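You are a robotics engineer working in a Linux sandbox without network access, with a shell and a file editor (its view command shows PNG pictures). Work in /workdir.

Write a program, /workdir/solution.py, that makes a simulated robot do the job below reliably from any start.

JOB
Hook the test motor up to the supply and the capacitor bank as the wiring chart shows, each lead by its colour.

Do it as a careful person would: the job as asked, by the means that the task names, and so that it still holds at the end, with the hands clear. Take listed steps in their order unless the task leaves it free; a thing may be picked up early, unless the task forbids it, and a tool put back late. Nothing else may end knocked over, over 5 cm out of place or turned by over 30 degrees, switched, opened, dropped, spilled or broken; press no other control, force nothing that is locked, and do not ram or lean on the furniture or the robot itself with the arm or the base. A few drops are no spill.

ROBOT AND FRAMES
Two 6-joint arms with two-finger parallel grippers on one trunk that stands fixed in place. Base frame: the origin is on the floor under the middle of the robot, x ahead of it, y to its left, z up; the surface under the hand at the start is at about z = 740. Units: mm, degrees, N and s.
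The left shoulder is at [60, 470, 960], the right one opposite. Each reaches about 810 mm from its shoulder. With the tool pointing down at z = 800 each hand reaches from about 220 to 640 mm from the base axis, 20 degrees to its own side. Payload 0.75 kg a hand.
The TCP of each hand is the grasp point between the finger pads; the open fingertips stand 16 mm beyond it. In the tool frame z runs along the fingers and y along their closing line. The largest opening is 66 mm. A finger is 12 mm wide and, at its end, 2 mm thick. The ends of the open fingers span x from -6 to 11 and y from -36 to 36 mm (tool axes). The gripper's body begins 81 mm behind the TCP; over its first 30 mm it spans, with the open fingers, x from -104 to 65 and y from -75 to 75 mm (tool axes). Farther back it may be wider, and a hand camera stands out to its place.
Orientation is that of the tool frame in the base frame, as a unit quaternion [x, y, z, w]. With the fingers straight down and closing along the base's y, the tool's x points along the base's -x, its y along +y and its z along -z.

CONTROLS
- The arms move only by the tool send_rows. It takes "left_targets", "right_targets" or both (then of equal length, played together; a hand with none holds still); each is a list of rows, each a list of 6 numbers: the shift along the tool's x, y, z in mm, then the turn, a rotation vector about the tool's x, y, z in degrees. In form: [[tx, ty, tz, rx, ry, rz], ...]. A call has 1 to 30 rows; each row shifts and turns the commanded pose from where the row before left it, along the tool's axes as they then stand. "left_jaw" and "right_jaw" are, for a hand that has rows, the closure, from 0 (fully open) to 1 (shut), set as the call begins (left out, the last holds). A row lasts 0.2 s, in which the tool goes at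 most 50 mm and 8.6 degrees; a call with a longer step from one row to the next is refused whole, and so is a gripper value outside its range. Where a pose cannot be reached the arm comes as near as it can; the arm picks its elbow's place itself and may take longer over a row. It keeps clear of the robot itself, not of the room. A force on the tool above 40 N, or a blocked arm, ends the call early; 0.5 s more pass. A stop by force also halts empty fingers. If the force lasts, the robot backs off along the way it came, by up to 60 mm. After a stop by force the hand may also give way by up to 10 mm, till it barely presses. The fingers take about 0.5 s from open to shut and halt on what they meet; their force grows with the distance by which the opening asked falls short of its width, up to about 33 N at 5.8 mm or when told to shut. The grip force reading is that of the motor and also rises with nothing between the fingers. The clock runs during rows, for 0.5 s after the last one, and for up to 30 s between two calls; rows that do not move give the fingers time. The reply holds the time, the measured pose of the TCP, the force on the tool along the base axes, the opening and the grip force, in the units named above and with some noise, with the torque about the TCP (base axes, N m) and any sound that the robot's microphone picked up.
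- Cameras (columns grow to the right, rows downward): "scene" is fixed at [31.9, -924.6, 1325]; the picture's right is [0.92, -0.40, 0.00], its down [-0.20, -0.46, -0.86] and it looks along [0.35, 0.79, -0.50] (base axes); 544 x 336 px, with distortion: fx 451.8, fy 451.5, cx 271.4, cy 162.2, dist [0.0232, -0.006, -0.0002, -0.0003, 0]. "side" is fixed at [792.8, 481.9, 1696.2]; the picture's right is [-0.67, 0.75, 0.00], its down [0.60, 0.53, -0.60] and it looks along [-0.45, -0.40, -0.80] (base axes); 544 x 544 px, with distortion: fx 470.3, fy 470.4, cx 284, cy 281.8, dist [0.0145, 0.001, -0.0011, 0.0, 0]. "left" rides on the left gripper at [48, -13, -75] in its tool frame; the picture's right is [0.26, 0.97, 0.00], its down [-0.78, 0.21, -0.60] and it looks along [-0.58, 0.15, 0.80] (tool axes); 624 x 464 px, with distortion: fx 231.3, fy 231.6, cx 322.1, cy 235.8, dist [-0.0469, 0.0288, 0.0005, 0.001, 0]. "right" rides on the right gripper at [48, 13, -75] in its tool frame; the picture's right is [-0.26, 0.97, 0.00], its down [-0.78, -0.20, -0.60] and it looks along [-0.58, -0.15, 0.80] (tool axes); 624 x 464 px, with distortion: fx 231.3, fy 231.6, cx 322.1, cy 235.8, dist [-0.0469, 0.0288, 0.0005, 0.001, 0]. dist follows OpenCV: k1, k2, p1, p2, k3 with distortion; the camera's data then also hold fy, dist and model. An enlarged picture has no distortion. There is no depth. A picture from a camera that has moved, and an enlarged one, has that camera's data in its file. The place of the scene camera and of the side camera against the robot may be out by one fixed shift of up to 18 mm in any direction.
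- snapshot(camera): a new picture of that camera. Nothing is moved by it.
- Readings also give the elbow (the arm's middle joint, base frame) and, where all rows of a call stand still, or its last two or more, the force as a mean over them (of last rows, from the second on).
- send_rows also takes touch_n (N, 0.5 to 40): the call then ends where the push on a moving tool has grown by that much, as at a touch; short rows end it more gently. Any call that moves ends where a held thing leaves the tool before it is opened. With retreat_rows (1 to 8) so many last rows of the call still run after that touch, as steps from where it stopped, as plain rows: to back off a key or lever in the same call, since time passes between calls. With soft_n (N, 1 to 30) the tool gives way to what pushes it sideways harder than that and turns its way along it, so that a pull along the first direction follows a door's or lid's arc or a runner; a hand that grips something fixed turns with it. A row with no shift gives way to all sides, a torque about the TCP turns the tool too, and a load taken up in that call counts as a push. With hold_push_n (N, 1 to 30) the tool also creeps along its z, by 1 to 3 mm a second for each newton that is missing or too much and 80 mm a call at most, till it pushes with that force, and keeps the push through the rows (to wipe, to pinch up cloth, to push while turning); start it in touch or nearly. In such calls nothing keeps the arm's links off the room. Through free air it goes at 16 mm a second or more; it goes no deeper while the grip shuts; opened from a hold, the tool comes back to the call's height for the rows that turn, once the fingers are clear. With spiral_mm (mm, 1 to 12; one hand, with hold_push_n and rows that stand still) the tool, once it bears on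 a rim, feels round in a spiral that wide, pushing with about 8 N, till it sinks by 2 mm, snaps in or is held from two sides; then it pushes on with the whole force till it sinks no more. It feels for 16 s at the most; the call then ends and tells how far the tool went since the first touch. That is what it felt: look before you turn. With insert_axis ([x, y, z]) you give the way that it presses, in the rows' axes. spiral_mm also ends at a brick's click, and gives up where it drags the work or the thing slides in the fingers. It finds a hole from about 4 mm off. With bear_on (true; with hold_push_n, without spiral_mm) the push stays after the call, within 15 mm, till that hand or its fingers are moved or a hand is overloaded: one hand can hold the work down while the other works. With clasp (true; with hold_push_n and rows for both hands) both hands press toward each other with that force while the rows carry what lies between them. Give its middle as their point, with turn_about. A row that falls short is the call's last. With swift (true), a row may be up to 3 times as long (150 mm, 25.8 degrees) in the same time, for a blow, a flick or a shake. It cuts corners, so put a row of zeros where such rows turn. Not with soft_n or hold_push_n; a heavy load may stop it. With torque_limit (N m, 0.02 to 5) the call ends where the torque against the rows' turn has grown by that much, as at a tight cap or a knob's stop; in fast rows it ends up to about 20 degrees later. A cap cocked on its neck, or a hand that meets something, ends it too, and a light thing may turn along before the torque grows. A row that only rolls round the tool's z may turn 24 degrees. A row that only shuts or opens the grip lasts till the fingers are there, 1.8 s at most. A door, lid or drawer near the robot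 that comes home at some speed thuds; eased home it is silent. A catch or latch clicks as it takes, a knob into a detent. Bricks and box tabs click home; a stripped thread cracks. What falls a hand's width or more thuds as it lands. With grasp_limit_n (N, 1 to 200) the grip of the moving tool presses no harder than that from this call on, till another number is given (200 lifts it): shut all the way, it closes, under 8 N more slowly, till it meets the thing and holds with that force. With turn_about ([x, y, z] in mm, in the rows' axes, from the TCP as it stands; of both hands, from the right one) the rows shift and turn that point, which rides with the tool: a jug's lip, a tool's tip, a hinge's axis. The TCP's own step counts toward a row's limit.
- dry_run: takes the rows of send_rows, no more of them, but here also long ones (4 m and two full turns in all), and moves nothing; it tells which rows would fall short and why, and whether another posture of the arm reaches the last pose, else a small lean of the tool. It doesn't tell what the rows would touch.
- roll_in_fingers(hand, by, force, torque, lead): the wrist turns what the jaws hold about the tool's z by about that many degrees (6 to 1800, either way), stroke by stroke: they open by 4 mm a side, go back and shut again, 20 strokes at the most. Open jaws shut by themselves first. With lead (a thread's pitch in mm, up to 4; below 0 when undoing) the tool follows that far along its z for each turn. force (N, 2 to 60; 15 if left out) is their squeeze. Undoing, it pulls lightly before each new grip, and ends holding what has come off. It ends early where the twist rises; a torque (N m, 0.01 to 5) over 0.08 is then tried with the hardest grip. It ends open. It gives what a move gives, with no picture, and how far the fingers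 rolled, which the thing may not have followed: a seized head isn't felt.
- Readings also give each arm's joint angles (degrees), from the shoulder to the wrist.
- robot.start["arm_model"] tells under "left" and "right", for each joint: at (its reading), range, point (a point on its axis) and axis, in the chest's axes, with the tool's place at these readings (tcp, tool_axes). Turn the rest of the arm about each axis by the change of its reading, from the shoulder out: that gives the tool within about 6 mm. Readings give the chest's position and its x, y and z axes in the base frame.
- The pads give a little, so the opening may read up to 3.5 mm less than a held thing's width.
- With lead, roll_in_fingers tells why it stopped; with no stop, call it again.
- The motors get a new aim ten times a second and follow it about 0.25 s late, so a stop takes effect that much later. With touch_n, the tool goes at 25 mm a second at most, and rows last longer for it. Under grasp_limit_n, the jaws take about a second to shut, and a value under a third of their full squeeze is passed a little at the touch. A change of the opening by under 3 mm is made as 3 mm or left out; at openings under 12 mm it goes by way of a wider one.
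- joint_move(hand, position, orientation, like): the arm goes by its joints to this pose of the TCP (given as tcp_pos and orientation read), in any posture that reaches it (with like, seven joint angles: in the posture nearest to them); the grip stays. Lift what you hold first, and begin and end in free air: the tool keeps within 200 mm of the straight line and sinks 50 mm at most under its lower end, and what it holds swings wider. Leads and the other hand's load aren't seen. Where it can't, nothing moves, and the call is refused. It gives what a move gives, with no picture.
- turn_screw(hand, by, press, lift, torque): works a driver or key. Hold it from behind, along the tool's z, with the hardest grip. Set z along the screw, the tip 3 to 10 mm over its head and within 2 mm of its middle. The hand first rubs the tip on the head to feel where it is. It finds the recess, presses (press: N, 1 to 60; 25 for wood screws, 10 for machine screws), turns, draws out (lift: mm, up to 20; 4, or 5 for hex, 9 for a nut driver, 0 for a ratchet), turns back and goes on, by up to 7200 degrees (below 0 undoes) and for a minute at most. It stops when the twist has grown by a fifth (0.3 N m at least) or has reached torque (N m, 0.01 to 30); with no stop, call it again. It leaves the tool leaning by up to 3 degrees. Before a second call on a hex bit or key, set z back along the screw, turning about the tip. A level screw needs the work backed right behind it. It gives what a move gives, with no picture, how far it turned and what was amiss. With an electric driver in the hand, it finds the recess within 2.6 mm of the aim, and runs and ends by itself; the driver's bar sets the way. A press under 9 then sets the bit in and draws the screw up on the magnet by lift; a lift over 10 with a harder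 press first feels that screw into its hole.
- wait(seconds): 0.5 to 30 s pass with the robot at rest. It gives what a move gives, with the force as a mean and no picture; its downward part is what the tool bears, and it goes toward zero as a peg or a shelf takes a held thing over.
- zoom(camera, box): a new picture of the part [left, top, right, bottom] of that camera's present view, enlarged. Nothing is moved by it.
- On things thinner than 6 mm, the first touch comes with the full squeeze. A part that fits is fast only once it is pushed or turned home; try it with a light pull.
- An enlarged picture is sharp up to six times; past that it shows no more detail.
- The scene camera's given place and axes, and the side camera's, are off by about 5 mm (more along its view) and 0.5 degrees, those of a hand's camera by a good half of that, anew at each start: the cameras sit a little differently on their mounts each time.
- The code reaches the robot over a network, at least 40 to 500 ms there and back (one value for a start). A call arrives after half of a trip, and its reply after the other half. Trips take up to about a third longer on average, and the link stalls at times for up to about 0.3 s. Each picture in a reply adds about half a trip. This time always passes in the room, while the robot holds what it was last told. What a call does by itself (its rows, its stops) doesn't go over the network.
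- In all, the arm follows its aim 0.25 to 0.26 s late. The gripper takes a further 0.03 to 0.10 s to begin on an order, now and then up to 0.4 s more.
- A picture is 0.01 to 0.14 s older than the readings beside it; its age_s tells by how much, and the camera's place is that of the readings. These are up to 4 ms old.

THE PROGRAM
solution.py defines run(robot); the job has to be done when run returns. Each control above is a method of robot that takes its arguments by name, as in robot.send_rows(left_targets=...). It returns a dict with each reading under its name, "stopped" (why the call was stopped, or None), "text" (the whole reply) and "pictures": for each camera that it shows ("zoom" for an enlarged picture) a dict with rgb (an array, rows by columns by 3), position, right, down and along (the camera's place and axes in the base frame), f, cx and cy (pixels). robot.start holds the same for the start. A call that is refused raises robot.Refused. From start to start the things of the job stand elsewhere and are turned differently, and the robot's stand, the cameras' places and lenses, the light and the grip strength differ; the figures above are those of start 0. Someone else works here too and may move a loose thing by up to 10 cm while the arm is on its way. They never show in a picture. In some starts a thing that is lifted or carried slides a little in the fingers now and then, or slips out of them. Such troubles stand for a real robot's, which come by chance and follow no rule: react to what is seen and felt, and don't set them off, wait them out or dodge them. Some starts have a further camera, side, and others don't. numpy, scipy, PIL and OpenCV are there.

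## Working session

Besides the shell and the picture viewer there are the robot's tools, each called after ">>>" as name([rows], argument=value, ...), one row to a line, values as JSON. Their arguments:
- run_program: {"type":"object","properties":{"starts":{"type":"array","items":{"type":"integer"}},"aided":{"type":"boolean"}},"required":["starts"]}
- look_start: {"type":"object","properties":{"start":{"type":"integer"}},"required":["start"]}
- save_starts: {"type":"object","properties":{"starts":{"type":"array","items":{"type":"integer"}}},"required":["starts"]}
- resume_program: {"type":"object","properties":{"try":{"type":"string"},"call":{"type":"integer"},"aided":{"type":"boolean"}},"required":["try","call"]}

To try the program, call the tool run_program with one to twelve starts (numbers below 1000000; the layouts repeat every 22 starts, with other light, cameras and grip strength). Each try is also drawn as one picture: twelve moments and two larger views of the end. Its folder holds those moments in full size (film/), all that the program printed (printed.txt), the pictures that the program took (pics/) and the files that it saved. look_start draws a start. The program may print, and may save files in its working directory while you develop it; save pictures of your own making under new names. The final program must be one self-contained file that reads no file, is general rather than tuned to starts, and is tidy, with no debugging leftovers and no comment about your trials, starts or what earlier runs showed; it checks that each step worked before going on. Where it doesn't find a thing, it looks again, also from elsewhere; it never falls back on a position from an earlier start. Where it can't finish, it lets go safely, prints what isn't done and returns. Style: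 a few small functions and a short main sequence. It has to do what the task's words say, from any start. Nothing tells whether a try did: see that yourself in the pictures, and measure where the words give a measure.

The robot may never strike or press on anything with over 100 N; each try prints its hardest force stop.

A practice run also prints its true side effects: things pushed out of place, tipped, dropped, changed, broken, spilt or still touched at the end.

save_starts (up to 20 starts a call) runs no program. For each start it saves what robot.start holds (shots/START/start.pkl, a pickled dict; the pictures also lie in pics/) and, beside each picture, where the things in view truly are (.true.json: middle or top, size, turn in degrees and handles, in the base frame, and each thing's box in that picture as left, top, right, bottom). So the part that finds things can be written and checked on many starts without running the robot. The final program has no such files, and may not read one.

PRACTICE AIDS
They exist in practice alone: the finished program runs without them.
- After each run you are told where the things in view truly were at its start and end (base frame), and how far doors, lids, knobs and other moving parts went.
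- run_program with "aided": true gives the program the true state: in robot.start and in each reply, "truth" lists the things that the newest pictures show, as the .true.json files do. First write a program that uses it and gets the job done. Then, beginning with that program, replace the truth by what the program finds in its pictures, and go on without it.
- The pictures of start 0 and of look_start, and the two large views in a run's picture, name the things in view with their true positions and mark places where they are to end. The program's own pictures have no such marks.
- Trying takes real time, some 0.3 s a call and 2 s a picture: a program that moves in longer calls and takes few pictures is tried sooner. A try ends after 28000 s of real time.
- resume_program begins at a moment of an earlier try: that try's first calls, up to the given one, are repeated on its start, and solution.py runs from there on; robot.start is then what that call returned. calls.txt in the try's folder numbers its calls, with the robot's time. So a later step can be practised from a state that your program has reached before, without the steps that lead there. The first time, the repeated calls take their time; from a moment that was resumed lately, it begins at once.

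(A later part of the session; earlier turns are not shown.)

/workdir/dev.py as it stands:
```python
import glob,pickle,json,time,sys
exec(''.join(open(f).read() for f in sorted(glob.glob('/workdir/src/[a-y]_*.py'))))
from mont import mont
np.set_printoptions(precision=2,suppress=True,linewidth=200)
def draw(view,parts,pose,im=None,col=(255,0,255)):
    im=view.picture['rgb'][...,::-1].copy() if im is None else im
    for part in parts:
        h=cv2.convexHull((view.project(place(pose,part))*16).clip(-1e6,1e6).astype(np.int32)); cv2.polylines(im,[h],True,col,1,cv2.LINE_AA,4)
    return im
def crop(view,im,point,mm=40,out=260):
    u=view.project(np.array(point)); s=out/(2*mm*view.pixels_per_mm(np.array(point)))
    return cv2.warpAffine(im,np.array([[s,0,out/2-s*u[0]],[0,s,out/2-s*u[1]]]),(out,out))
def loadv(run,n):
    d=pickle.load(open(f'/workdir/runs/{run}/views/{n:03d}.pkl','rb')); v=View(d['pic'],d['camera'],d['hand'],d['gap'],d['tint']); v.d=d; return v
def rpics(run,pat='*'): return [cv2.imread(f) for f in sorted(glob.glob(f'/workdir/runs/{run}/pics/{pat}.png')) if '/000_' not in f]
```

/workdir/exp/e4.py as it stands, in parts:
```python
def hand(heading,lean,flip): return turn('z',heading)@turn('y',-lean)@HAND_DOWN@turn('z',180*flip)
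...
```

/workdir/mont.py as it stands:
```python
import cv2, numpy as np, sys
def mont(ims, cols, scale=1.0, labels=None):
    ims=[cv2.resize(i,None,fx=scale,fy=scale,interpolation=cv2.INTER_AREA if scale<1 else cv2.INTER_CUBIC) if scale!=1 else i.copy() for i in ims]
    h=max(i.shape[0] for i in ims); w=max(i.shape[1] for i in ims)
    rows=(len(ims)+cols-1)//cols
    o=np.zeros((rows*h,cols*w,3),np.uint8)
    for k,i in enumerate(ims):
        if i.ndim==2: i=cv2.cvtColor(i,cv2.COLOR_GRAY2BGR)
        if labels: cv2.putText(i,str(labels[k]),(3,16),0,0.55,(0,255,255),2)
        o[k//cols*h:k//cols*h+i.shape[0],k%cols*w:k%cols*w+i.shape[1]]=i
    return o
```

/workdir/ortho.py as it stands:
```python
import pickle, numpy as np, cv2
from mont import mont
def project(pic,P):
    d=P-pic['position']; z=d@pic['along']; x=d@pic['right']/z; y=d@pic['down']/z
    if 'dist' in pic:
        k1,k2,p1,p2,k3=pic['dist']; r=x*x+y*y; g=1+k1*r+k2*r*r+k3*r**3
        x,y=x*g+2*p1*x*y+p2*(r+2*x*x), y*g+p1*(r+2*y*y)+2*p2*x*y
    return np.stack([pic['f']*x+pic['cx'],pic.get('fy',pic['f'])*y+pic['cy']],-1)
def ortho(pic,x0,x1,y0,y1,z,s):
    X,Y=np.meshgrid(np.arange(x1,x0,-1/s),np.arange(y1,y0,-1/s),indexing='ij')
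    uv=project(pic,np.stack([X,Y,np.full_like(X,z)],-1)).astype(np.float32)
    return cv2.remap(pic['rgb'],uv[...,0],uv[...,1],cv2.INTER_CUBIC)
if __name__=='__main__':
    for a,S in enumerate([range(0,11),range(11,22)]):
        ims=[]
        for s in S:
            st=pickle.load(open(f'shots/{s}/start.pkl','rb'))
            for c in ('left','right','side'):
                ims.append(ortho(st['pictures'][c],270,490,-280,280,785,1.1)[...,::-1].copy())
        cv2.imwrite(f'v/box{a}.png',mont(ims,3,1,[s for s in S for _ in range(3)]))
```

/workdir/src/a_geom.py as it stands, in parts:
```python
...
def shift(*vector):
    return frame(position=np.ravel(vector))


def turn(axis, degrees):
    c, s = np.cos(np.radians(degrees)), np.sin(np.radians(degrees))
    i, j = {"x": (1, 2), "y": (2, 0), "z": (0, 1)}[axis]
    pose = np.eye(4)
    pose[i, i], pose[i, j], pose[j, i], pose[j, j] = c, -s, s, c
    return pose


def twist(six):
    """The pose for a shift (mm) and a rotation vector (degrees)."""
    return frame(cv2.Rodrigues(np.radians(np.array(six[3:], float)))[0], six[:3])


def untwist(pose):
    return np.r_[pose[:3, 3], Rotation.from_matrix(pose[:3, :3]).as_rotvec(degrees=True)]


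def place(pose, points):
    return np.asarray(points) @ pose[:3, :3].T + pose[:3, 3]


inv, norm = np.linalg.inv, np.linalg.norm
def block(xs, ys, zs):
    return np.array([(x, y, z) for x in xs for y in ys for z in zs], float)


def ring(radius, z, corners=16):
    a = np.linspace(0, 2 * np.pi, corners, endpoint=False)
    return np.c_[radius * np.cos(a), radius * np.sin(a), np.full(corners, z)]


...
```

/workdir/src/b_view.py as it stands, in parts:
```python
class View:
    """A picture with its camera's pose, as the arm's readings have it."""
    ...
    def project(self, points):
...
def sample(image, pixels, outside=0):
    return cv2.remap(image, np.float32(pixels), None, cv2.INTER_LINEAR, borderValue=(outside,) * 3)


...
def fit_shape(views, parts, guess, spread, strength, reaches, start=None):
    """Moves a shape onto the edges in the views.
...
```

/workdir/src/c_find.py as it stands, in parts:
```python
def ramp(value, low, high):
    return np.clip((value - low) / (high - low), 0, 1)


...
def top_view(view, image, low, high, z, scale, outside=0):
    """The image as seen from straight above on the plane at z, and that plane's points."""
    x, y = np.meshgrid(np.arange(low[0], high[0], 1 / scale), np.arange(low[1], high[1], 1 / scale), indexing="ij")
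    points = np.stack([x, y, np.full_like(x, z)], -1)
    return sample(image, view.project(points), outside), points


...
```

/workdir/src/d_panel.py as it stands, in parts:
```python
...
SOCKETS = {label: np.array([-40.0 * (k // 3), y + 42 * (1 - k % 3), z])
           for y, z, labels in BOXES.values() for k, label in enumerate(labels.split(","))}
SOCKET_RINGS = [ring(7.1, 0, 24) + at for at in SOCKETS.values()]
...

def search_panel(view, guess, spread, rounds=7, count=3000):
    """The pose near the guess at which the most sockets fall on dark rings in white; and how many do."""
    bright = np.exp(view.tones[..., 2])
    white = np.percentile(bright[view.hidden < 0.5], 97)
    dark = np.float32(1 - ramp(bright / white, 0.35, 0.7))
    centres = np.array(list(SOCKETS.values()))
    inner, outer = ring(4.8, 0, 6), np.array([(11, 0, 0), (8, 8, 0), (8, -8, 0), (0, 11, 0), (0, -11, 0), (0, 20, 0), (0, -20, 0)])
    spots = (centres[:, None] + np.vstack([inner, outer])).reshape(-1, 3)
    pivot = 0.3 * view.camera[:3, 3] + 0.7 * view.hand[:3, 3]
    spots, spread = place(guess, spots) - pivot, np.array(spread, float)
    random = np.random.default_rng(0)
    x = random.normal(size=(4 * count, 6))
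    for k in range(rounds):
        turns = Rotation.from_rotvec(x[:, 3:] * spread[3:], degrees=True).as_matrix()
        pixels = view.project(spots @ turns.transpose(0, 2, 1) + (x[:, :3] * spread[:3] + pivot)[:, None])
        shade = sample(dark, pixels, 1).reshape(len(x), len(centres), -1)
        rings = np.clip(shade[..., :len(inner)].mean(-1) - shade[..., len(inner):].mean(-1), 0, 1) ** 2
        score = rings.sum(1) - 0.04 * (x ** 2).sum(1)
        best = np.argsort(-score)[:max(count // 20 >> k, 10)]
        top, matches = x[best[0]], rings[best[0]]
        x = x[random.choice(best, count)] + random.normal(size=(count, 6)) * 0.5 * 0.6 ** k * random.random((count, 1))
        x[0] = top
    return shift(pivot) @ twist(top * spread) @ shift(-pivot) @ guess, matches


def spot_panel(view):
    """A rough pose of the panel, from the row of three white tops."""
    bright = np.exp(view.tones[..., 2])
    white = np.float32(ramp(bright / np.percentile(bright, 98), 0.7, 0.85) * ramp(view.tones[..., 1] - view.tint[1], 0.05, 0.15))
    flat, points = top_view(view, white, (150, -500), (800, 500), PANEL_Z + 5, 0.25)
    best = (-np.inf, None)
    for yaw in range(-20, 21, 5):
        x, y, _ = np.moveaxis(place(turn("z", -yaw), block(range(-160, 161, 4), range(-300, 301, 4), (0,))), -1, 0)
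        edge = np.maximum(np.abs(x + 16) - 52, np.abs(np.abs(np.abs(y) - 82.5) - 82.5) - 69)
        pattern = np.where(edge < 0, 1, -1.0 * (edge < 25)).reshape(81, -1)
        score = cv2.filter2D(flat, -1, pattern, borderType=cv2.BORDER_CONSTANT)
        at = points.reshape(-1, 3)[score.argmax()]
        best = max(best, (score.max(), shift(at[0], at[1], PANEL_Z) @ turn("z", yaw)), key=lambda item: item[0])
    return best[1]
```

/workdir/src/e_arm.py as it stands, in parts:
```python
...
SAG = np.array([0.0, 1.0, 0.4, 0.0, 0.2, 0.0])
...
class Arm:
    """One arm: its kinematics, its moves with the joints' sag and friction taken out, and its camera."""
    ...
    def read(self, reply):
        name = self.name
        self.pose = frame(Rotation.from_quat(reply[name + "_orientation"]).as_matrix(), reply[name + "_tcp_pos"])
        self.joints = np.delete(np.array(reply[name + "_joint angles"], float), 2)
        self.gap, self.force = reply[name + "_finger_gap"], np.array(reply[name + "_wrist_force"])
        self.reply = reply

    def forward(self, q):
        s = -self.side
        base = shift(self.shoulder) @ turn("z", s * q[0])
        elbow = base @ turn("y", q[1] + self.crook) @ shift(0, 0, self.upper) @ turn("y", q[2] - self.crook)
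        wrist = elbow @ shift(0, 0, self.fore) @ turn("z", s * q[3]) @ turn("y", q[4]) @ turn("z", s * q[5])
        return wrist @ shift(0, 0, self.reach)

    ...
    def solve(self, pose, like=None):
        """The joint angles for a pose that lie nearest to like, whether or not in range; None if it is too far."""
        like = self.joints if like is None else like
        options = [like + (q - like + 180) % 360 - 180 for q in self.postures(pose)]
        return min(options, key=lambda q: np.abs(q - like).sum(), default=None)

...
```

```bash
cd /workdir; cat > t6.py <<'E'
from dev import *
ims=[]
for s in (0,4,5,20):
    for n in (1,23):
        v=loadv(f'013_start{s}',n); g=spot_panel(v); print(s,n,untwist(g),v.tint)
        im=draw(v,SOCKET_RINGS,g); ims.append(im)
cv2.imwrite('v/a.png',mont(ims,4,0.62))
E
python3 t6.py
```

```text
0 1 [354. -76. 788.   0.   0.   0.] [ 0.08 -0.14  4.6 ]
0 23 [370. -56. 788.   0.   0.   0.] [ 0.01 -0.09  4.97]
4 1 [498. -60. 788.   0.   0.  -5.] [0.02 0.   4.57]
4 23 [486. -64. 788.   0.   0.   5.] [ 0.09 -0.15  4.43]
5 1 [462. -24. 788.   0.   0.   0.] [-0.   -0.11  4.48]
5 23 [438. -48. 788.   0.   0.   5.] [ 0.05 -0.15  4.61]
20 1 [446.   0. 788.   0.   0.   0.] [ 0.05 -0.16  4.69]
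20 23 [434.  12. 788.   0.   0.   0.] [ 0.07 -0.19  3.88]
```

View /workdir/v/a.png

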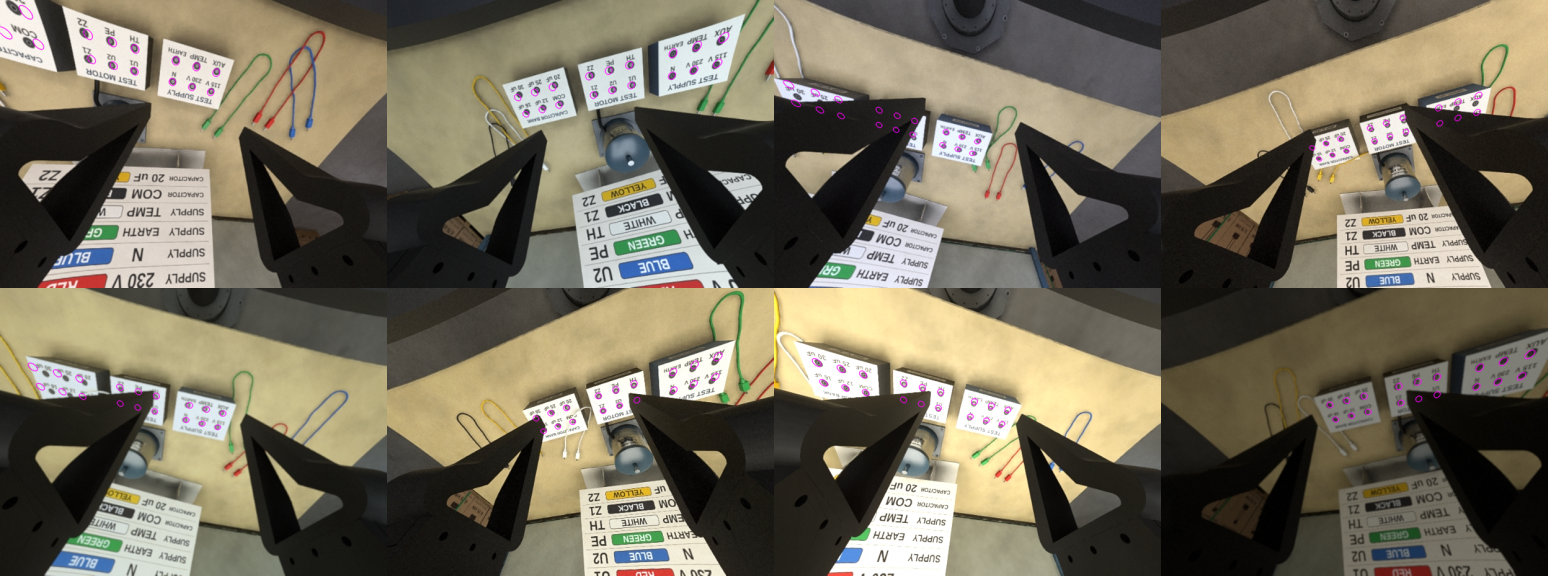

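```bash
cd /workdir; python3 - <<'E'
s=open('src/d_panel.py').read()
i=s.index('def search_panel'); j=s.index('def spot_panel')
s=s[:i]+'''def search_panel(view, guess, spread, rounds=7, count=2000):
    """The pose near the guess at which the most sockets fall on dark rings in white."""
    bright = np.exp(view.tones[..., 2]) * (1 - view.hidden)
    white = np.percentile(bright, 98)
    centres = np.array(list(SOCKETS.values()))
    inner = ring(4.8, 0, 6)
    outer = np.array([(11, 0, 0), (8, 8, 0), (8, -8, 0), (0, 11, 0), (0, -11, 0), (0, 20, 0), (0, -20, 0)])
    pivot = 0.3 * view.camera[:3, 3] + 0.7 * view.hand[:3, 3]
    spots = place(guess, (centres[:, None] + np.vstack([inner, outer])).reshape(-1, 3)) - pivot
    spread, random = np.array(spread, float), np.random.default_rng(0)
    x = random.normal(size=(4 * count, 6))
    for k in range(rounds):
        turns = Rotation.from_rotvec(x[:, 3:] * spread[3:], degrees=True).as_matrix()
        pixels = view.project(spots @ turns.transpose(0, 2, 1) + (x[:, :3] * spread[:3] + pivot)[:, None])
        shade = sample(bright, pixels).reshape(len(x), len(centres), -1)
        ground = np.sort(shade[..., len(inner):], axis=-1)[..., 1:4].mean(-1) + 1
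        rings = ramp(1 - shade[..., :len(inner)].mean(-1) / ground, 0.1, 0.7) * ramp(ground / white, 0.2, 0.6)
        score = rings.sum(1) - 0.03 * (x ** 2).sum(1)
        best = np.argsort(-score)[:max(count // 20 >> k, 10)]
        top = x[best[0]]
        x = x[random.choice(best, count)] + random.normal(size=(count, 6)) * 0.5 * 0.6 ** k * random.random((count, 1))
        x[0] = top
    return shift(pivot) @ twist(top * spread) @ shift(-pivot) @ guess


'''+s[j:]
open('src/d_panel.py','w').write(s)
E
cat > t6.py <<'E'
from dev import *
out={}
for s in (0,4,5,20):
    for n0 in (1,23):
        P=spot_panel(loadv(f'013_start{s}',n0)); r=[]; t=time.time()
        for n in range(n0,n0+21):
            v=loadv(f'013_start{s}',n); g=search_panel(v,P,[8,8,8,3,3,3]); p,sh=fit_shape([v],SOCKET_RINGS,g,[10,10,10,4,4,4],dark_edge,[2.5,1.5,.7])
            r.append(dict(n=n,cam2panel=inv(v.camera)@p,q=v.d['q'],cmd=v.d['cmd'],hand=v.hand,mount=v.d['mount'],sh=sh,P=P))
        print(s,n0,[int((e['sh']>.7).sum()) for e in r],round(time.time()-t)); out[s,'left' if n0==1 else 'right']=r
pickle.dump(out,open('cal.pkl','wb'))
E
python3 t6.py
```

```text
0 1 [14, 18, 12, 17, 18, 15, 15, 8, 12, 13, 10, 9, 12, 14, 17, 13, 8, 10, 15, 11, 12] 5
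0 23 [18, 10, 16, 14, 8, 13, 12, 18, 13, 13, 14, 12, 15, 9, 18, 12, 18, 18, 18, 18, 15] 5
4 1 [7, 18, 12, 13, 18, 18, 17, 14, 13, 6, 14, 18, 8, 8, 9, 5, 12, 14, 11, 16, 11] 5
4 23 [12, 12, 13, 18, 12, 12, 12, 12, 15, 15, 18, 18, 9, 16, 12, 16, 18, 17, 7, 12, 13] 5
5 1 [13, 18, 6, 12, 12, 18, 10, 8, 10, 13, 6, 18, 18, 9, 12, 9, 7, 7, 12, 5, 14] 5
5 23 [16, 12, 18, 15, 8, 11, 13, 18, 11, 11, 13, 14, 17, 17, 18, 18, 9, 14, 18, 16, 18] 5
20 1 [16, 18, 12, 13, 18, 18, 17, 14, 13, 8, 14, 18, 17, 12, 8, 10, 12, 10, 8, 14, 13] 5
20 23 [16, 18, 13, 9, 11, 18, 18, 11, 10, 12, 15, 15, 14, 17, 18, 7, 12, 18, 14, 16, 17] 5
```

```bash
cd /workdir; cat > t7.py <<'E'
from dev import *
C=pickle.load(open('cal.pkl','rb'))
for (s,name),r in C.items():
    class Rb: start=pickle.load(open(f'shots/{s}/start.pkl','rb'))
    a=Arm(Rb,name); r=[e for e in r if (e['sh']>.7).sum()>=12]
    for e in r: e['q']=a.solve(e['hand'],e['q'])
    def res(x,mode):
        P=shift(r[0]['P'][0,3]+x[12],r[0]['P'][1,3]+x[13],788+x[14])@turn('z',x[15]); o=[]
        for e in r:
            q=e['q']+x[:6]*(mode>0)
            if mode>1:
                T=a.forward(q); up=np.array([(a.forward(q+.01*k)@shift(0,0,-110))[2,3]-(T@shift(0,0,-110))[2,3] for k in np.eye(6)])/np.radians(.01)/300
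                q=q+x[16:22]*up
            if mode>2: q=q+x[22:28]*np.tanh((e['q']-e['cmd']-SAG)*5)
            H=a.forward(q); M=P@inv(e['cam2panel'])@inv(e['mount']@twist(x[6:12]))
            o.append(np.r_[M[:3,3]-H[:3,3],untwist(inv(H)@M)[3:]])
        return np.array(o)
    for mode in (0,1,2,3):
        sg=np.r_[[3]*6,3,3,3,.5,.5,.5,50,50,1,.1,[2]*6,[1]*6]
        f=least_squares(lambda x:np.r_[(res(x,mode)/(1,1,1,.3,.3,.3)).ravel(),x/sg],np.zeros(28),loss='soft_l1'); R=res(f.x,mode)
        print(s,name,mode,len(r),'rms',np.sqrt((R**2).mean(0)).round(1),'off',f.x[:6].round(1),'mount',f.x[6:12].round(1),'P',(r[0]['P'][:3,3]+f.x[12:15]).round(0),f.x[16:22].round(1) if mode>1 else '',f.x[22:].round(1) if mode>2 else '')
E
python3 t7.py
```

```text
0 left 0 15 rms [2.1 1.7 2.  2.7 2.3 0.4] off [0. 0. 0. 0. 0. 0.] mount [ 3.9  0.5  2.7  0.8 -0.8  0.4] P [348. -59. 787.]  
0 left 1 15 rms [0.5 0.3 0.4 0.1 0.1 0. ] off [ 0.5  0.3 -0.3 -1.4  3.2  0.1] mount [ 2.5  0.5 -0.6 -0.1 -0.1 -0.1] P [343. -50. 788.]  
0 left 2 15 rms [0.5 0.3 0.3 0.1 0.1 0. ] off [ 0.5  0.2 -0.6 -1.4  3.2  0.1] mount [ 2.5  0.4 -0.6 -0.1 -0.1 -0.1] P [343. -50. 788.] [-0.  -0.  -0.4  0.1  0.4  0. ] 
0 left 3 15 rms [0.5 0.3 0.3 0.1 0.1 0. ] off [ 0.5  0.1 -0.6 -1.4  3.2  0.1] mount [ 2.6  0.3 -0.5 -0.1 -0.1 -0.1] P [343. -50. 788.] [ 0.  -0.1 -0.5  0.2  0.3 -0. ] [-0.  0.  0.  0.  0. -0.]
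0 right 0 18 rms [2.8 5.  3.3 1.7 3.3 1.2] off [0. 0. 0. 0. 0. 0.] mount [ 0.2 -7.7  3.9 -2.1  0.3  1.5] P [351. -46. 781.]  
0 right 1 18 rms [0.6 0.5 0.6 0.2 0.2 0.1] off [-0.9 -0.3 -0.4  3.7  2.  -1.6] mount [-1.  -1.7 -1.5 -0.2 -0.  -0. ] P [345. -47. 789.]  
0 right 2 18 rms [0.6 0.4 0.6 0.2 0.2 0.1] off [-1.  -0.  -0.5  3.7  2.  -1.7] mount [-0.9 -1.7 -1.4 -0.2 -0.  -0. ] P [345. -47. 789.] [-0.   0.1 -0.1 -0.3  1.1  0. ] 
0 right 3 18 rms [0.5 0.4 0.6 0.1 0.2 0.1] off [-1.  -0.1 -0.4  3.7  2.  -1.7] mount [-0.9 -1.9 -1.5 -0.2 -0.  -0.1] P [345. -47. 789.] [-0.   0.1  0.  -0.   1.2  0. ] [-0.1 -0.  -0.   0.1  0.1  0. ]
4 left 0 13 rms [1.9 1.9 2.6 1.6 2.7 0.9] off [0. 0. 0. 0. 0. 0.] mount [ 1.6  2.6  2.  -0.9  0.1 -2.6] P [499. -56. 786.]  
4 left 1 13 rms [0.1 0.3 0.5 0.1 0.1 0.1] off [-1.  -0.5  0.5  3.5  1.2  0.2] mount [ 0.7  2.8  1.2 -0.5  0.1  0.1] P [494. -53. 788.]  
4 left 2 13 rms [0.2 0.3 0.5 0.1 0.1 0.1] off [-1.  -0.4  0.4  3.5  1.2  0.2] mount [ 0.7  2.8  1.3 -0.5  0.1  0.1] P [494. -53. 788.] [ 0.   0.  -0.  -0.4 -0.1  0. ] 
4 left 3 13 rms [0.2 0.3 0.5 0.1 0.1 0. ] off [-1.  -0.4  0.3  3.5  1.2  0.2] mount [ 0.7  2.8  1.3 -0.5  0.1  0.1] P [494. -54. 788.] [-0.   0.  -0.1 -0.5  0.  -0. ] [ 0. -0. -0. -0.  0. -0.]
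4 right 0 19 rms [4.4 6.9 2.9 2.2 1.5 0.1] off [0. 0. 0. 0. 0. 0.] mount [ 4.   0.1 -2.7 -0.5 -1.9  0.2] P [503. -56. 791.]  
4 right 1 19 rms [0.4 9.5 0.3 0.1 0.1 0. ] off [ 0.1  0.2 -0.4 -0.1 -2.5  1.4] mount [ 2.3 -1.2  0.9 -0.1 -0.  -0. ] P [510. -49. 788.]  
4 right 2 19 rms [0.4 9.5 0.3 0.1 0.1 0. ] off [ 0.1  0.2 -0.4 -0.1 -2.5  1.4] mount [ 2.3 -1.   0.7 -0.1 -0.  -0. ] P [510. -49. 788.] [ 0.  -0.1  0.   0.3  0.4  0. ] 
4 right 3 19 rms [0.3 9.5 0.3 0.1 0.1 0. ] off [ 0.1  0.1 -0.4 -0.1 -2.5  1.4] mount [ 2.3 -1.   0.7 -0.1 -0.  -0. ] P [510. -49. 789.] [ 0.  -0.1  0.1  0.3  0.5 -0. ] [-0.  0.  0.  0.  0. -0.]
5 left 0 11 rms [ 2.2 12.8  2.9  2.1  2.6  1. ] off [0. 0. 0. 0. 0. 0.] mount [ 4.2 -2.  -3.4 -2.2 -1.8  0.3] P [453. -49. 787.]  
5 left 1 11 rms [ 0.5 12.7  0.3  0.1  0.1  0.1] off [-1.3  0.1 -0.4  3.7 -0.8 -3.7] mount [ 1.3  1.  -2.1 -0.2 -0.2 -0.1] P [457. -53. 788.]  
5 left 2 11 rms [ 0.5 12.7  0.3  0.1  0.1  0.1] off [-1.4 -0.1 -0.5  3.7 -0.8 -3.7] mount [ 1.3  1.  -2.3 -0.2 -0.2 -0.1] P [457. -53. 788.] [-0.  -0.1 -0.2  0.6  0.4  0. ] 
5 left 3 11 rms [ 0.5 12.6  0.3  0.1  0.1  0.1] off [-1.4 -0.1 -0.6  3.7 -0.8 -3.7] mount [ 1.4  1.  -2.1 -0.1 -0.2 -0.1] P [457. -53. 788.] [-0.  -0.1 -0.2  0.2  0.4 -0. ] [-0.   0.   0.  -0.1  0.   0. ]
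5 right 0 16 rms [2.2 2.3 1.3 0.9 0.9 0.3] off [0. 0. 0. 0. 0. 0.] mount [ 5.2  1.3 -6.4 -0.2 -2.3  2. ] P [452. -54. 788.]  
5 right 1 16 rms [0.4 0.4 0.5 0.2 0.1 0.1] off [ 0.4 -0.1 -0.1 -0.9 -0.9  3.9] mount [ 2.3  0.  -5.1 -0.4 -0.4 -0.2] P [454. -52. 788.]  
5 right 2 16 rms [0.4 0.3 0.4 0.2 0.1 0.1] off [ 0.3  0.1 -0.1 -0.9 -0.9  3.8] mount [ 2.3 -0.  -5.  -0.4 -0.4 -0.2] P [454. -52. 788.] [ 0.   0.2  0.  -0.8  0.8  0. ] 
5 right 3 16 rms [0.4 0.3 0.4 0.2 0.1 0.1] off [ 0.3  0.1 -0.1 -0.9 -0.9  3.8] mount [ 2.4 -0.1 -4.9 -0.4 -0.4 -0.2] P [455. -51. 788.] [ 0.   0.1  0.  -0.9  1.   0. ] [-0.  -0.  -0.  -0.   0.  -0.1]
20 left 0 16 rms [0.5 0.4 0.5 0.2 0.2 0. ] off [0. 0. 0. 0. 0. 0.] mount [-2.   0.9 -2.9 -0.1  0.7 -0.7] P [452.   0. 788.]  
20 left 1 16 rms [0.4 0.3 0.5 0.1 0.1 0.1] off [-0.1  0.1 -0.2 -0.  -0.2  0.9] mount [-1.   0.9 -2.6 -0.1  0.1  0.1] P [454.   0. 788.]  
20 left 2 16 rms [0.4 0.3 0.4 0.1 0.1 0.1] off [-0.1  0.1 -0.5 -0.  -0.2  0.9] mount [-1.   0.8 -2.6 -0.1  0.1  0.1] P [454.   0. 788.] [ 0.  -0.  -0.3  0.   0.3  0. ] 
20 left 3 16 rms [0.4 0.3 0.4 0.  0.1 0.1] off [-0.1  0.1 -0.4 -0.  -0.2  0.9] mount [-0.9  0.8 -2.5 -0.   0.1  0.1] P [454.   0. 788.] [-0.  -0.  -0.2  0.   0.2  0. ] [-0.  0.  0. -0.  0. -0.]
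20 right 0 16 rms [3.4 2.8 3.3 1.3 2.5 1.2] off [0. 0. 0. 0. 0. 0.] mount [-1.1  3.4 -0.5  1.8  0.1 -1. ] P [452.  -3. 788.]  
20 right 1 16 rms [0.7 0.3 0.6 0.2 0.2 0.1] off [ 1.1 -0.   0.2 -3.4 -0.4  1.6] mount [ 0.6  1.   0.3 -0.   0.1  0.1] P [451.  -3. 788.]  
20 right 2 16 rms [0.7 0.3 0.6 0.2 0.2 0.1] off [ 1.1 -0.1 -0.  -3.4 -0.4  1.6] mount [ 0.6  1.   0.2 -0.   0.2  0.1] P [451.  -3. 788.] [ 0.  -0.1 -0.3 -0.  -0.2  0. ] 
20 right 3 16 rms [0.7 0.3 0.6 0.1 0.2 0.1] off [ 1.1 -0.1 -0.  -3.4 -0.4  1.7] mount [ 0.6  1.1  0.2 -0.   0.2  0.2] P [451.  -3. 788.] [-0.  -0.1 -0.3  0.1 -0.1  0. ] [ 0.  0.  0.  0. -0. -0.]
```

```bash
cd /workdir
cat > t8.py <<'E'
from dev import *
C=pickle.load(open('cal.pkl','rb'))
def pv(s,e):
    v=loadv(f'013_start{s}',e['n']); v.camera=inv(e['cam2panel']); v.camera[2,3]+=788; return v
if __name__=='__main__':
    ims=[]
    for s,name,k in ((0,'right',0),(4,'left',1),(5,'left',1),(20,'left',1),(5,'right',2),(20,'right',0)):
        v=pv(s,C[s,name][k]); im=v.picture['rgb'][...,::-1].copy()
        if s==20 and name=='right': im=cv2.convertScaleAbs(im,alpha=2.2)
        P=[ring(45,z)+(115,0,0) for z in (745,850)]
        ims.append(draw(v,P,np.eye(4),im))
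    cv2.imwrite('v/a.png',mont(ims,3,.83))
E
python3 t8.py; cat geo.py | head -50
```

```text
import pickle, numpy as np, cv2
from ortho import *
from scipy import ndimage as ni
from scipy.optimize import least_squares
np.set_printoptions(precision=2,suppress=True,linewidth=200)
def pattern(py=43,px=42,a=172,b=182):
    return np.array([[-r*px,c+k*py] for c in (a,0,-b) for r in (0,1) for k in (1,0,-1)],float)
def find(pic,z=790):
    s=2; im=ortho(pic,200,650,-420,420,z,s).astype(np.float32).min(2)
    w=ni.gaussian_filter(ni.grey_closing(im,(41,41)),3)+5
    n=im/w
    yy,xx=np.mgrid[-24:25,-24:25]/s; r=np.hypot(xx,yy)
    k=((r>9)&(r<11.5))/((r>9)&(r<11.5)).sum()-((r>3.5)&(r<6.5))/((r>3.5)&(r<6.5)).sum()
    resp=cv2.filter2D(n,-1,k)*(w>0.6*np.percentile(w,99))
    pk=np.argwhere((resp==ni.maximum_filter(resp,15))&(resp>.3))
    out=[]
    for i,j in pk:
        if not(24<i<im.shape[0]-25 and 24<j<im.shape[1]-25): continue
        d=(1-n[i-24:i+25,j-24:j+25]).clip(0,.5)*(r<9)
        out.append([650-i/s-(d*yy).sum()/d.sum(),420-j/s-(d*xx).sum()/d.sum()])
    return np.array(out).reshape(-1,2)
def match(pts):
    P=pattern(); best=(0,)
    for p in pts:
        for q in P:
            for ang in np.radians(np.arange(-6,7,2)):
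              for sc in(.94,1,1.06):
                Q=(P-q)@np.array([[np.cos(ang),np.sin(ang)],[-np.sin(ang),np.cos(ang)]])*sc+p
                D=np.linalg.norm(Q[:,None]-pts[None],axis=2); sco=np.clip(1-(D.min(1)/7)**2,0,1).sum()
                if sco>best[0]: best=(sco,D.min(1)<7,D.argmin(1))
    return best
if __name__=='__main__':
  obs=[]
  for s in list(range(26)):
    st=pickle.load(open(f'shots/{s}/start.pkl','rb'))
    for c in ('side','scene','left','right'):
        pic=st['pictures'][c]; pts=find(pic)
        if len(pts)<6: continue
        sco,ok,idx=match(pts)
        if ok.sum()>=14:
            uv=project(pic,np.c_[pts[idx[ok]],np.full(ok.sum(),790)])
            obs.append((s,c,np.where(ok)[0],uv,{k:v for k,v in pic.items() if k!='rgb'}))
            print(s,c,ok.sum(),pts[idx[ok]].mean(0)-pattern()[ok].mean(0),end=' | ')
  pickle.dump(obs,open('obs.pkl','wb'))
  from scipy.spatial.transform import Rotation as Rot
  def res(x):
    out=[]; P=np.c_[pattern(*x[:4]),np.full(18,x[4])]; P[6:12,1]*=x[5]; P[6:12,2]+=x[6]; P[12:,2]+=x[7]
    for k,(s,c,ids,uv,pic) in enumerate(obs):
        e=x[8+26*3+6*k:][:6]; R=Rot.from_rotvec(np.radians(e[3:])); p=dict(pic); p['position']=pic['position']+e[:3]
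        for a in('right','down','along'): p[a]=R.apply(pic[a])
```

View /workdir/v/a.png

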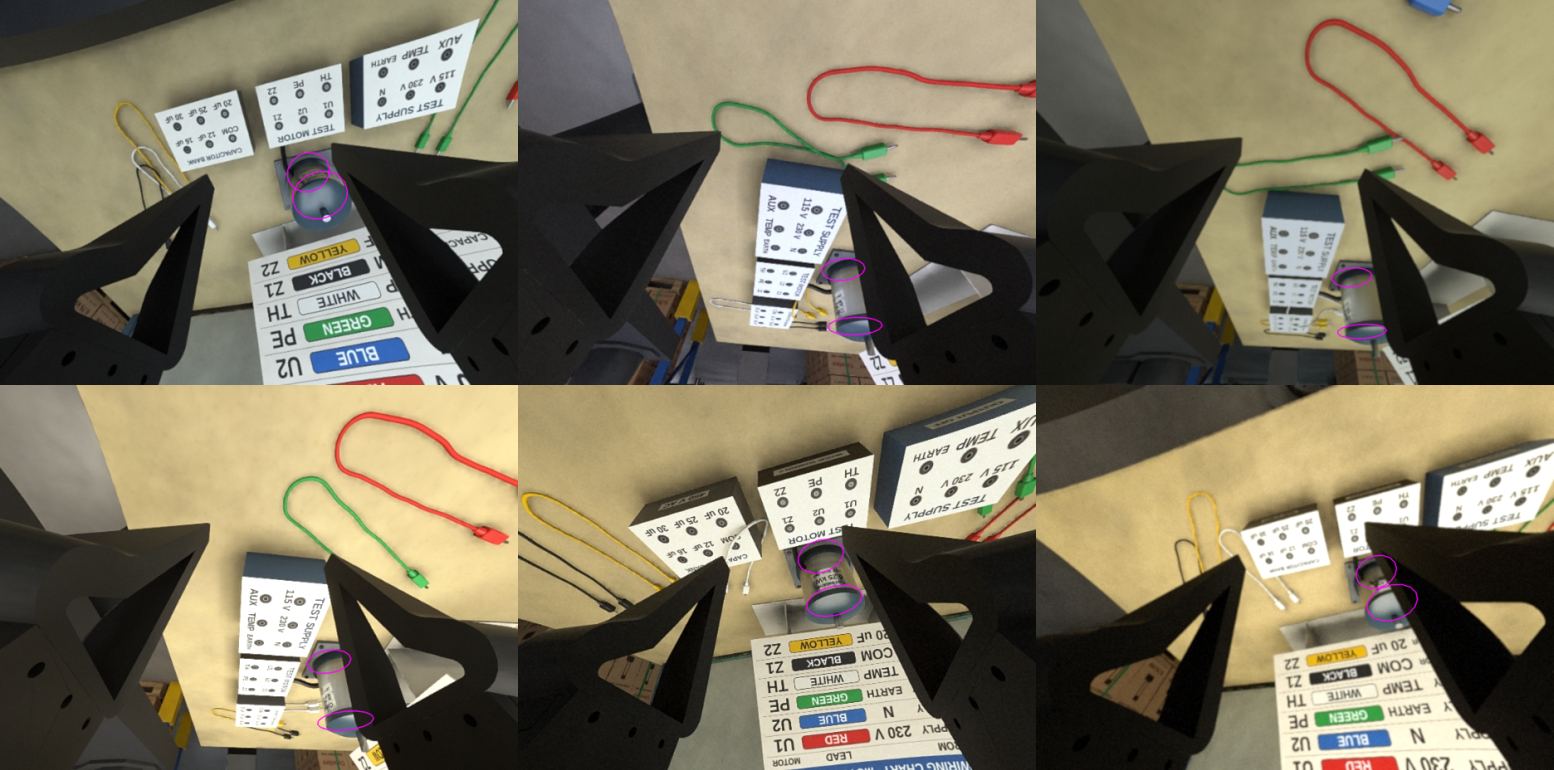

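```bash
cd /workdir; cat > t9.py <<'E'
from dev import *
from t8 import pv,C
ims=[]
for s in (0,4):
    for z in (740,):
        st=[]
        for name in ('left','right'):
            for e in C[s,name]:
                if (e['sh']>.7).sum()<12: continue
                v=pv(s,e); im=v.picture['rgb'][...,::-1].astype(np.float32); im=im/np.exp(v.tint[2])*130; im[ndimage.maximum_filter(v.hidden,25)>0]=np.nan
                t,P=top_view(v,im,(-380,-450),(420,450),z,.8,np.nan); d=P-v.camera[:3,3]; t[(d@v.camera[:3,2]<30)|(-d[...,2]/norm(d,axis=2)<.45)]=np.nan; st.append(t)
        m=np.nan_to_num(np.nanmedian(st,0)).clip(0,255).astype(np.uint8)[::-1,::-1].copy()
        for x in range(-300,401,100): cv2.line(m,(0,int((420-x)*.8)),(720,int((420-x)*.8)),(0,0,255),1); cv2.putText(m,str(x),(0,int((420-x)*.8)),0,.5,(0,255,255))
        for y in range(-400,401,100): cv2.line(m,(int((450-y)*.8),0),(int((450-y)*.8),640),(0,0,255),1); cv2.putText(m,str(y),(int((450-y)*.8),630),0,.5,(0,255,255))
        ims.append(m)
cv2.imwrite('v/a.png',mont(ims,2))
E
python3 t9.py 2>/dev/null
```

```text
(no output)
```

View /workdir/v/a.png

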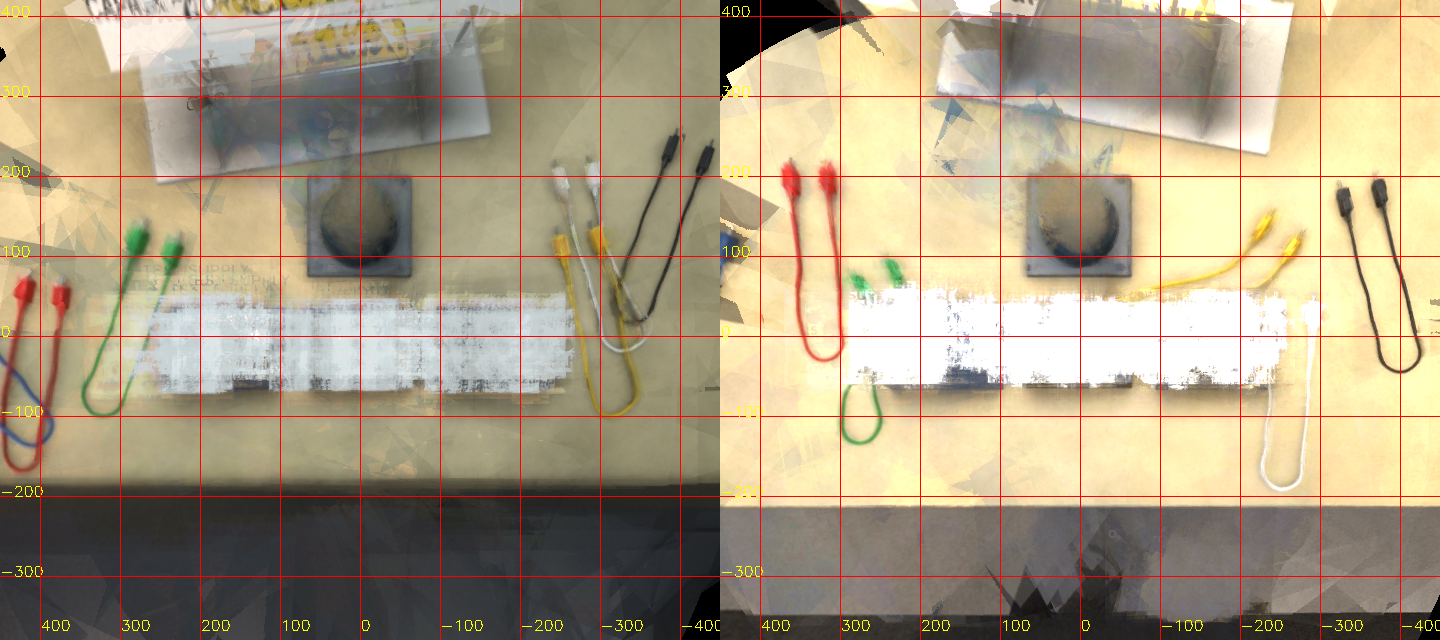

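```bash
cd /workdir
cat > t10.py <<'E'
from dev import *
ims=[]; U={}
for s in range(22):
    st=pickle.load(open(f'shots/{s}/start.pkl','rb')); best=(0,None)
    for c in ('scene','side','left','right'):
        if c not in st['pictures']: continue
        v=View(st['pictures'][c]); v.hand=v.camera@shift(0,0,600 if c in('scene','side') else 60)
        tt=top_view(v,v.tones,(330,-450),(600,450),740,.2)[0].reshape(-1,3); tt=tt[(tt[:,2]>3.8)]; v.tint=np.percentile(tt,(50),axis=0); v.tint[1]=np.percentile(tt[:,1],25)
        g=spot_panel(v); g=search_panel(v,g,[8,8,8,1,1,1]); p,sh=fit_shape([v],SOCKET_RINGS,g,[10,10,10,1,1,1],dark_edge,[2.5,1.5,1])
        if (sh>.6).sum()*(1+(c=='side'))>best[0]: best=((sh>.6).sum()*(1+(c=='side')),p,c,v)
    n,p,c,v=best; U[s]=p[:3,3]; print(s,c,n,p[:3,3].round())
    v=View(st['pictures']['scene'])
    w=v if c!='scene' else best[3]
    P=shift(p[0,3],p[1,3],0)
    im=draw(v,[block((-212,),(-600,600),(740,)),block((190,),(-265,265),(740,800))],P)
    ims.append(im[:300,60:520])
pickle.dump(U,open('U2.pkl','wb'))
cv2.imwrite('v/a.png',mont(ims,5,.68,labels=range(22) and list(range(22))))
E
python3 t10.py 2>&1 | paste - - -
```

```text
0 side 36 [337. -36. 788.]	1 side 36 [383. -61. 790.]	2 side 24 [393.  60. 790.]
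3 side 26 [ 392. -106.  786.]	4 side 34 [513. -58. 785.]	5 side 36 [439. -32. 788.]
6 side 36 [455.  99. 782.]	7 side 36 [441.  -2. 783.]	8 side 36 [446. 102. 784.]
9 side 36 [354.  67. 784.]	10 side 30 [403.  17. 787.]	11 side 36 [414.  49. 785.]
12 side 36 [462.  74. 793.]	13 side 36 [497.  41. 783.]	14 side 36 [515.  -0. 785.]
15 side 26 [457.  22. 798.]	16 side 36 [389. -59. 785.]	17 side 36 [504.  47. 785.]
18 side 36 [395. -60. 785.]	19 side 36 [442. -34. 783.]	20 side 36 [433. -10. 786.]
21 side 32 [391.  64. 781.]		
```

View /workdir/v/a.png

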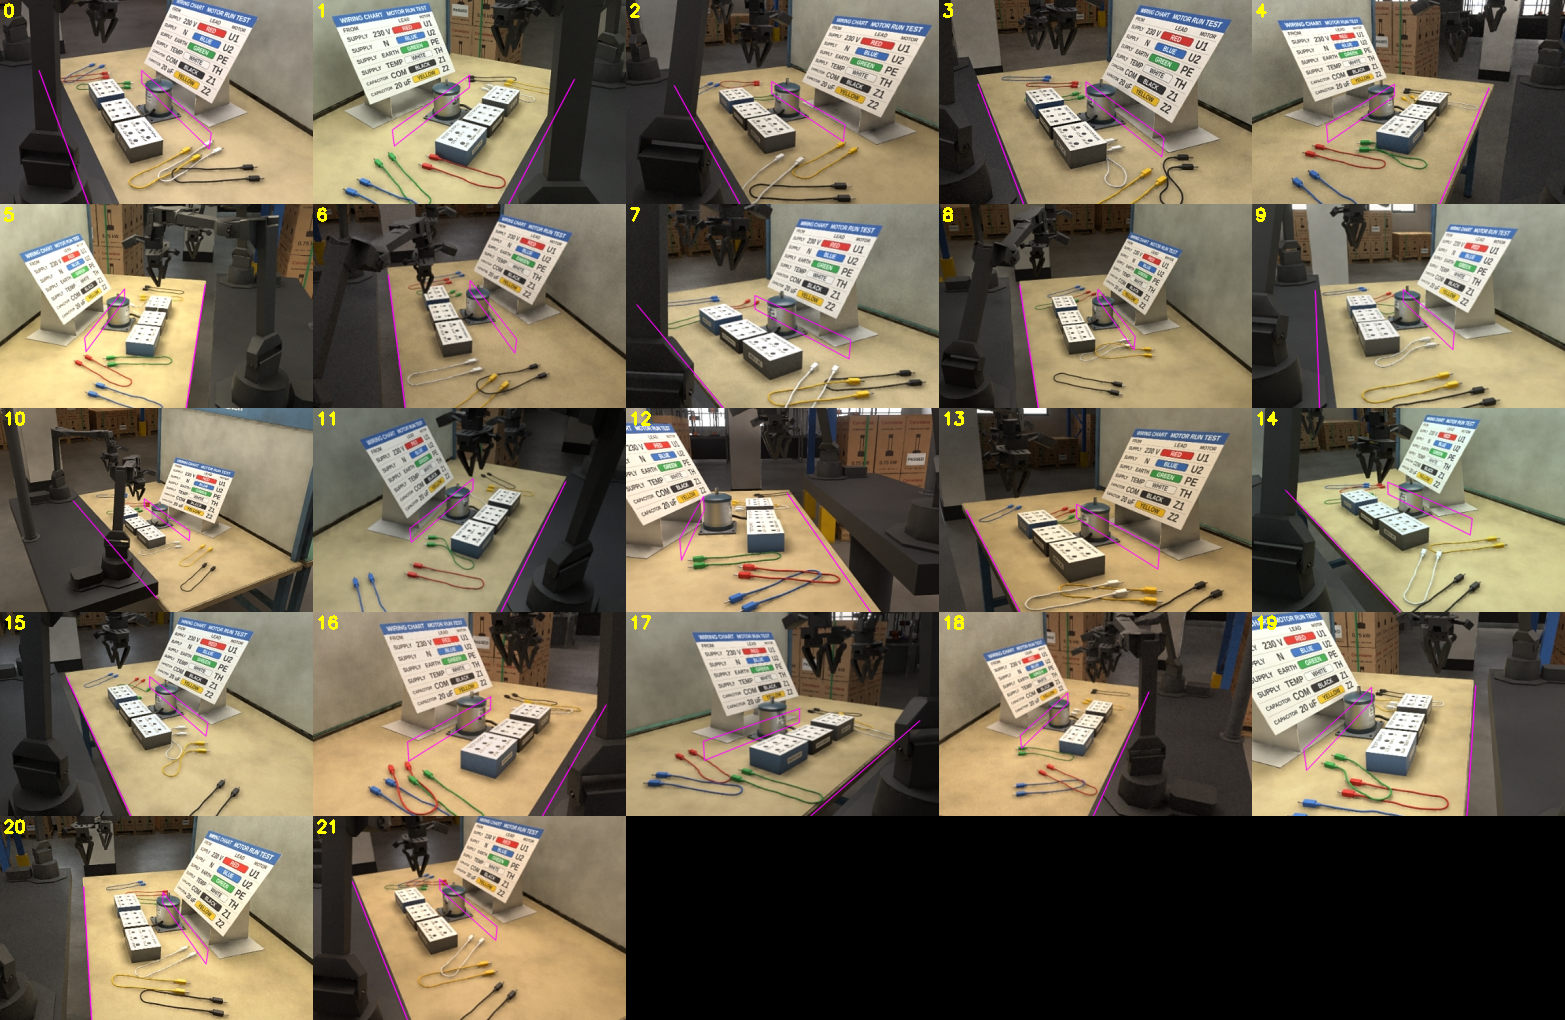

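```bash
cd /workdir; cat > t11.py <<'E'
from dev import *
from t8 import pv,C
U={0:(344,-48),4:(510,-50),5:(455,-52),20:(452,-2)}
ims=[]
for s,name in ((20,'left'),(4,'right')):
    r=[e for e in C[s,name] if (e['sh']>.7).sum()>=12]; sc=[]
    for e in r:
        v=pv(s,e); v.camera[:2,3]+=U[s]; pts=block((160,),range(-400,401,50),(790,)); u=v.project(pts); ok=(sample(ndimage.maximum_filter(v.hidden,30),u[None],1)[0]<.1)&((pts-v.camera[:3,3])@v.camera[:3,2]>50)
        sc.append((ok.sum(),v))
    sc.sort(key=lambda a:-a[0])
    for n,v in sc[:3]:
        im=cv2.LUT(v.picture['rgb'][...,::-1].copy(),((np.arange(256)/255)**.55*255).astype(np.uint8))
        for (x,z,c) in ((160,800,(0,0,255)),(160,760,(0,255,0))):
            pts=block((x,),range(-600,601,25),(z,)); pts=pts[(pts-v.camera[:3,3])@v.camera[:3,2]>50]
            for u in v.project(pts): cv2.circle(im,tuple(u.astype(int).tolist()),1,c,-1)
        print(v.camera[:3,3]); ims.append(im)
cv2.imwrite('v/a.png',mont(ims,3,.83))
E
python3 t11.py
```

```text
[ 361.85    6.84 1078.86]
[ 278.18    1.33 1062.63]
[442.3  188.26 992.79]
[ 523.02 -246.92 1020.15]
[ 435.75 -252.12 1077.08]
[ 393.68 -120.09 1117.46]
```

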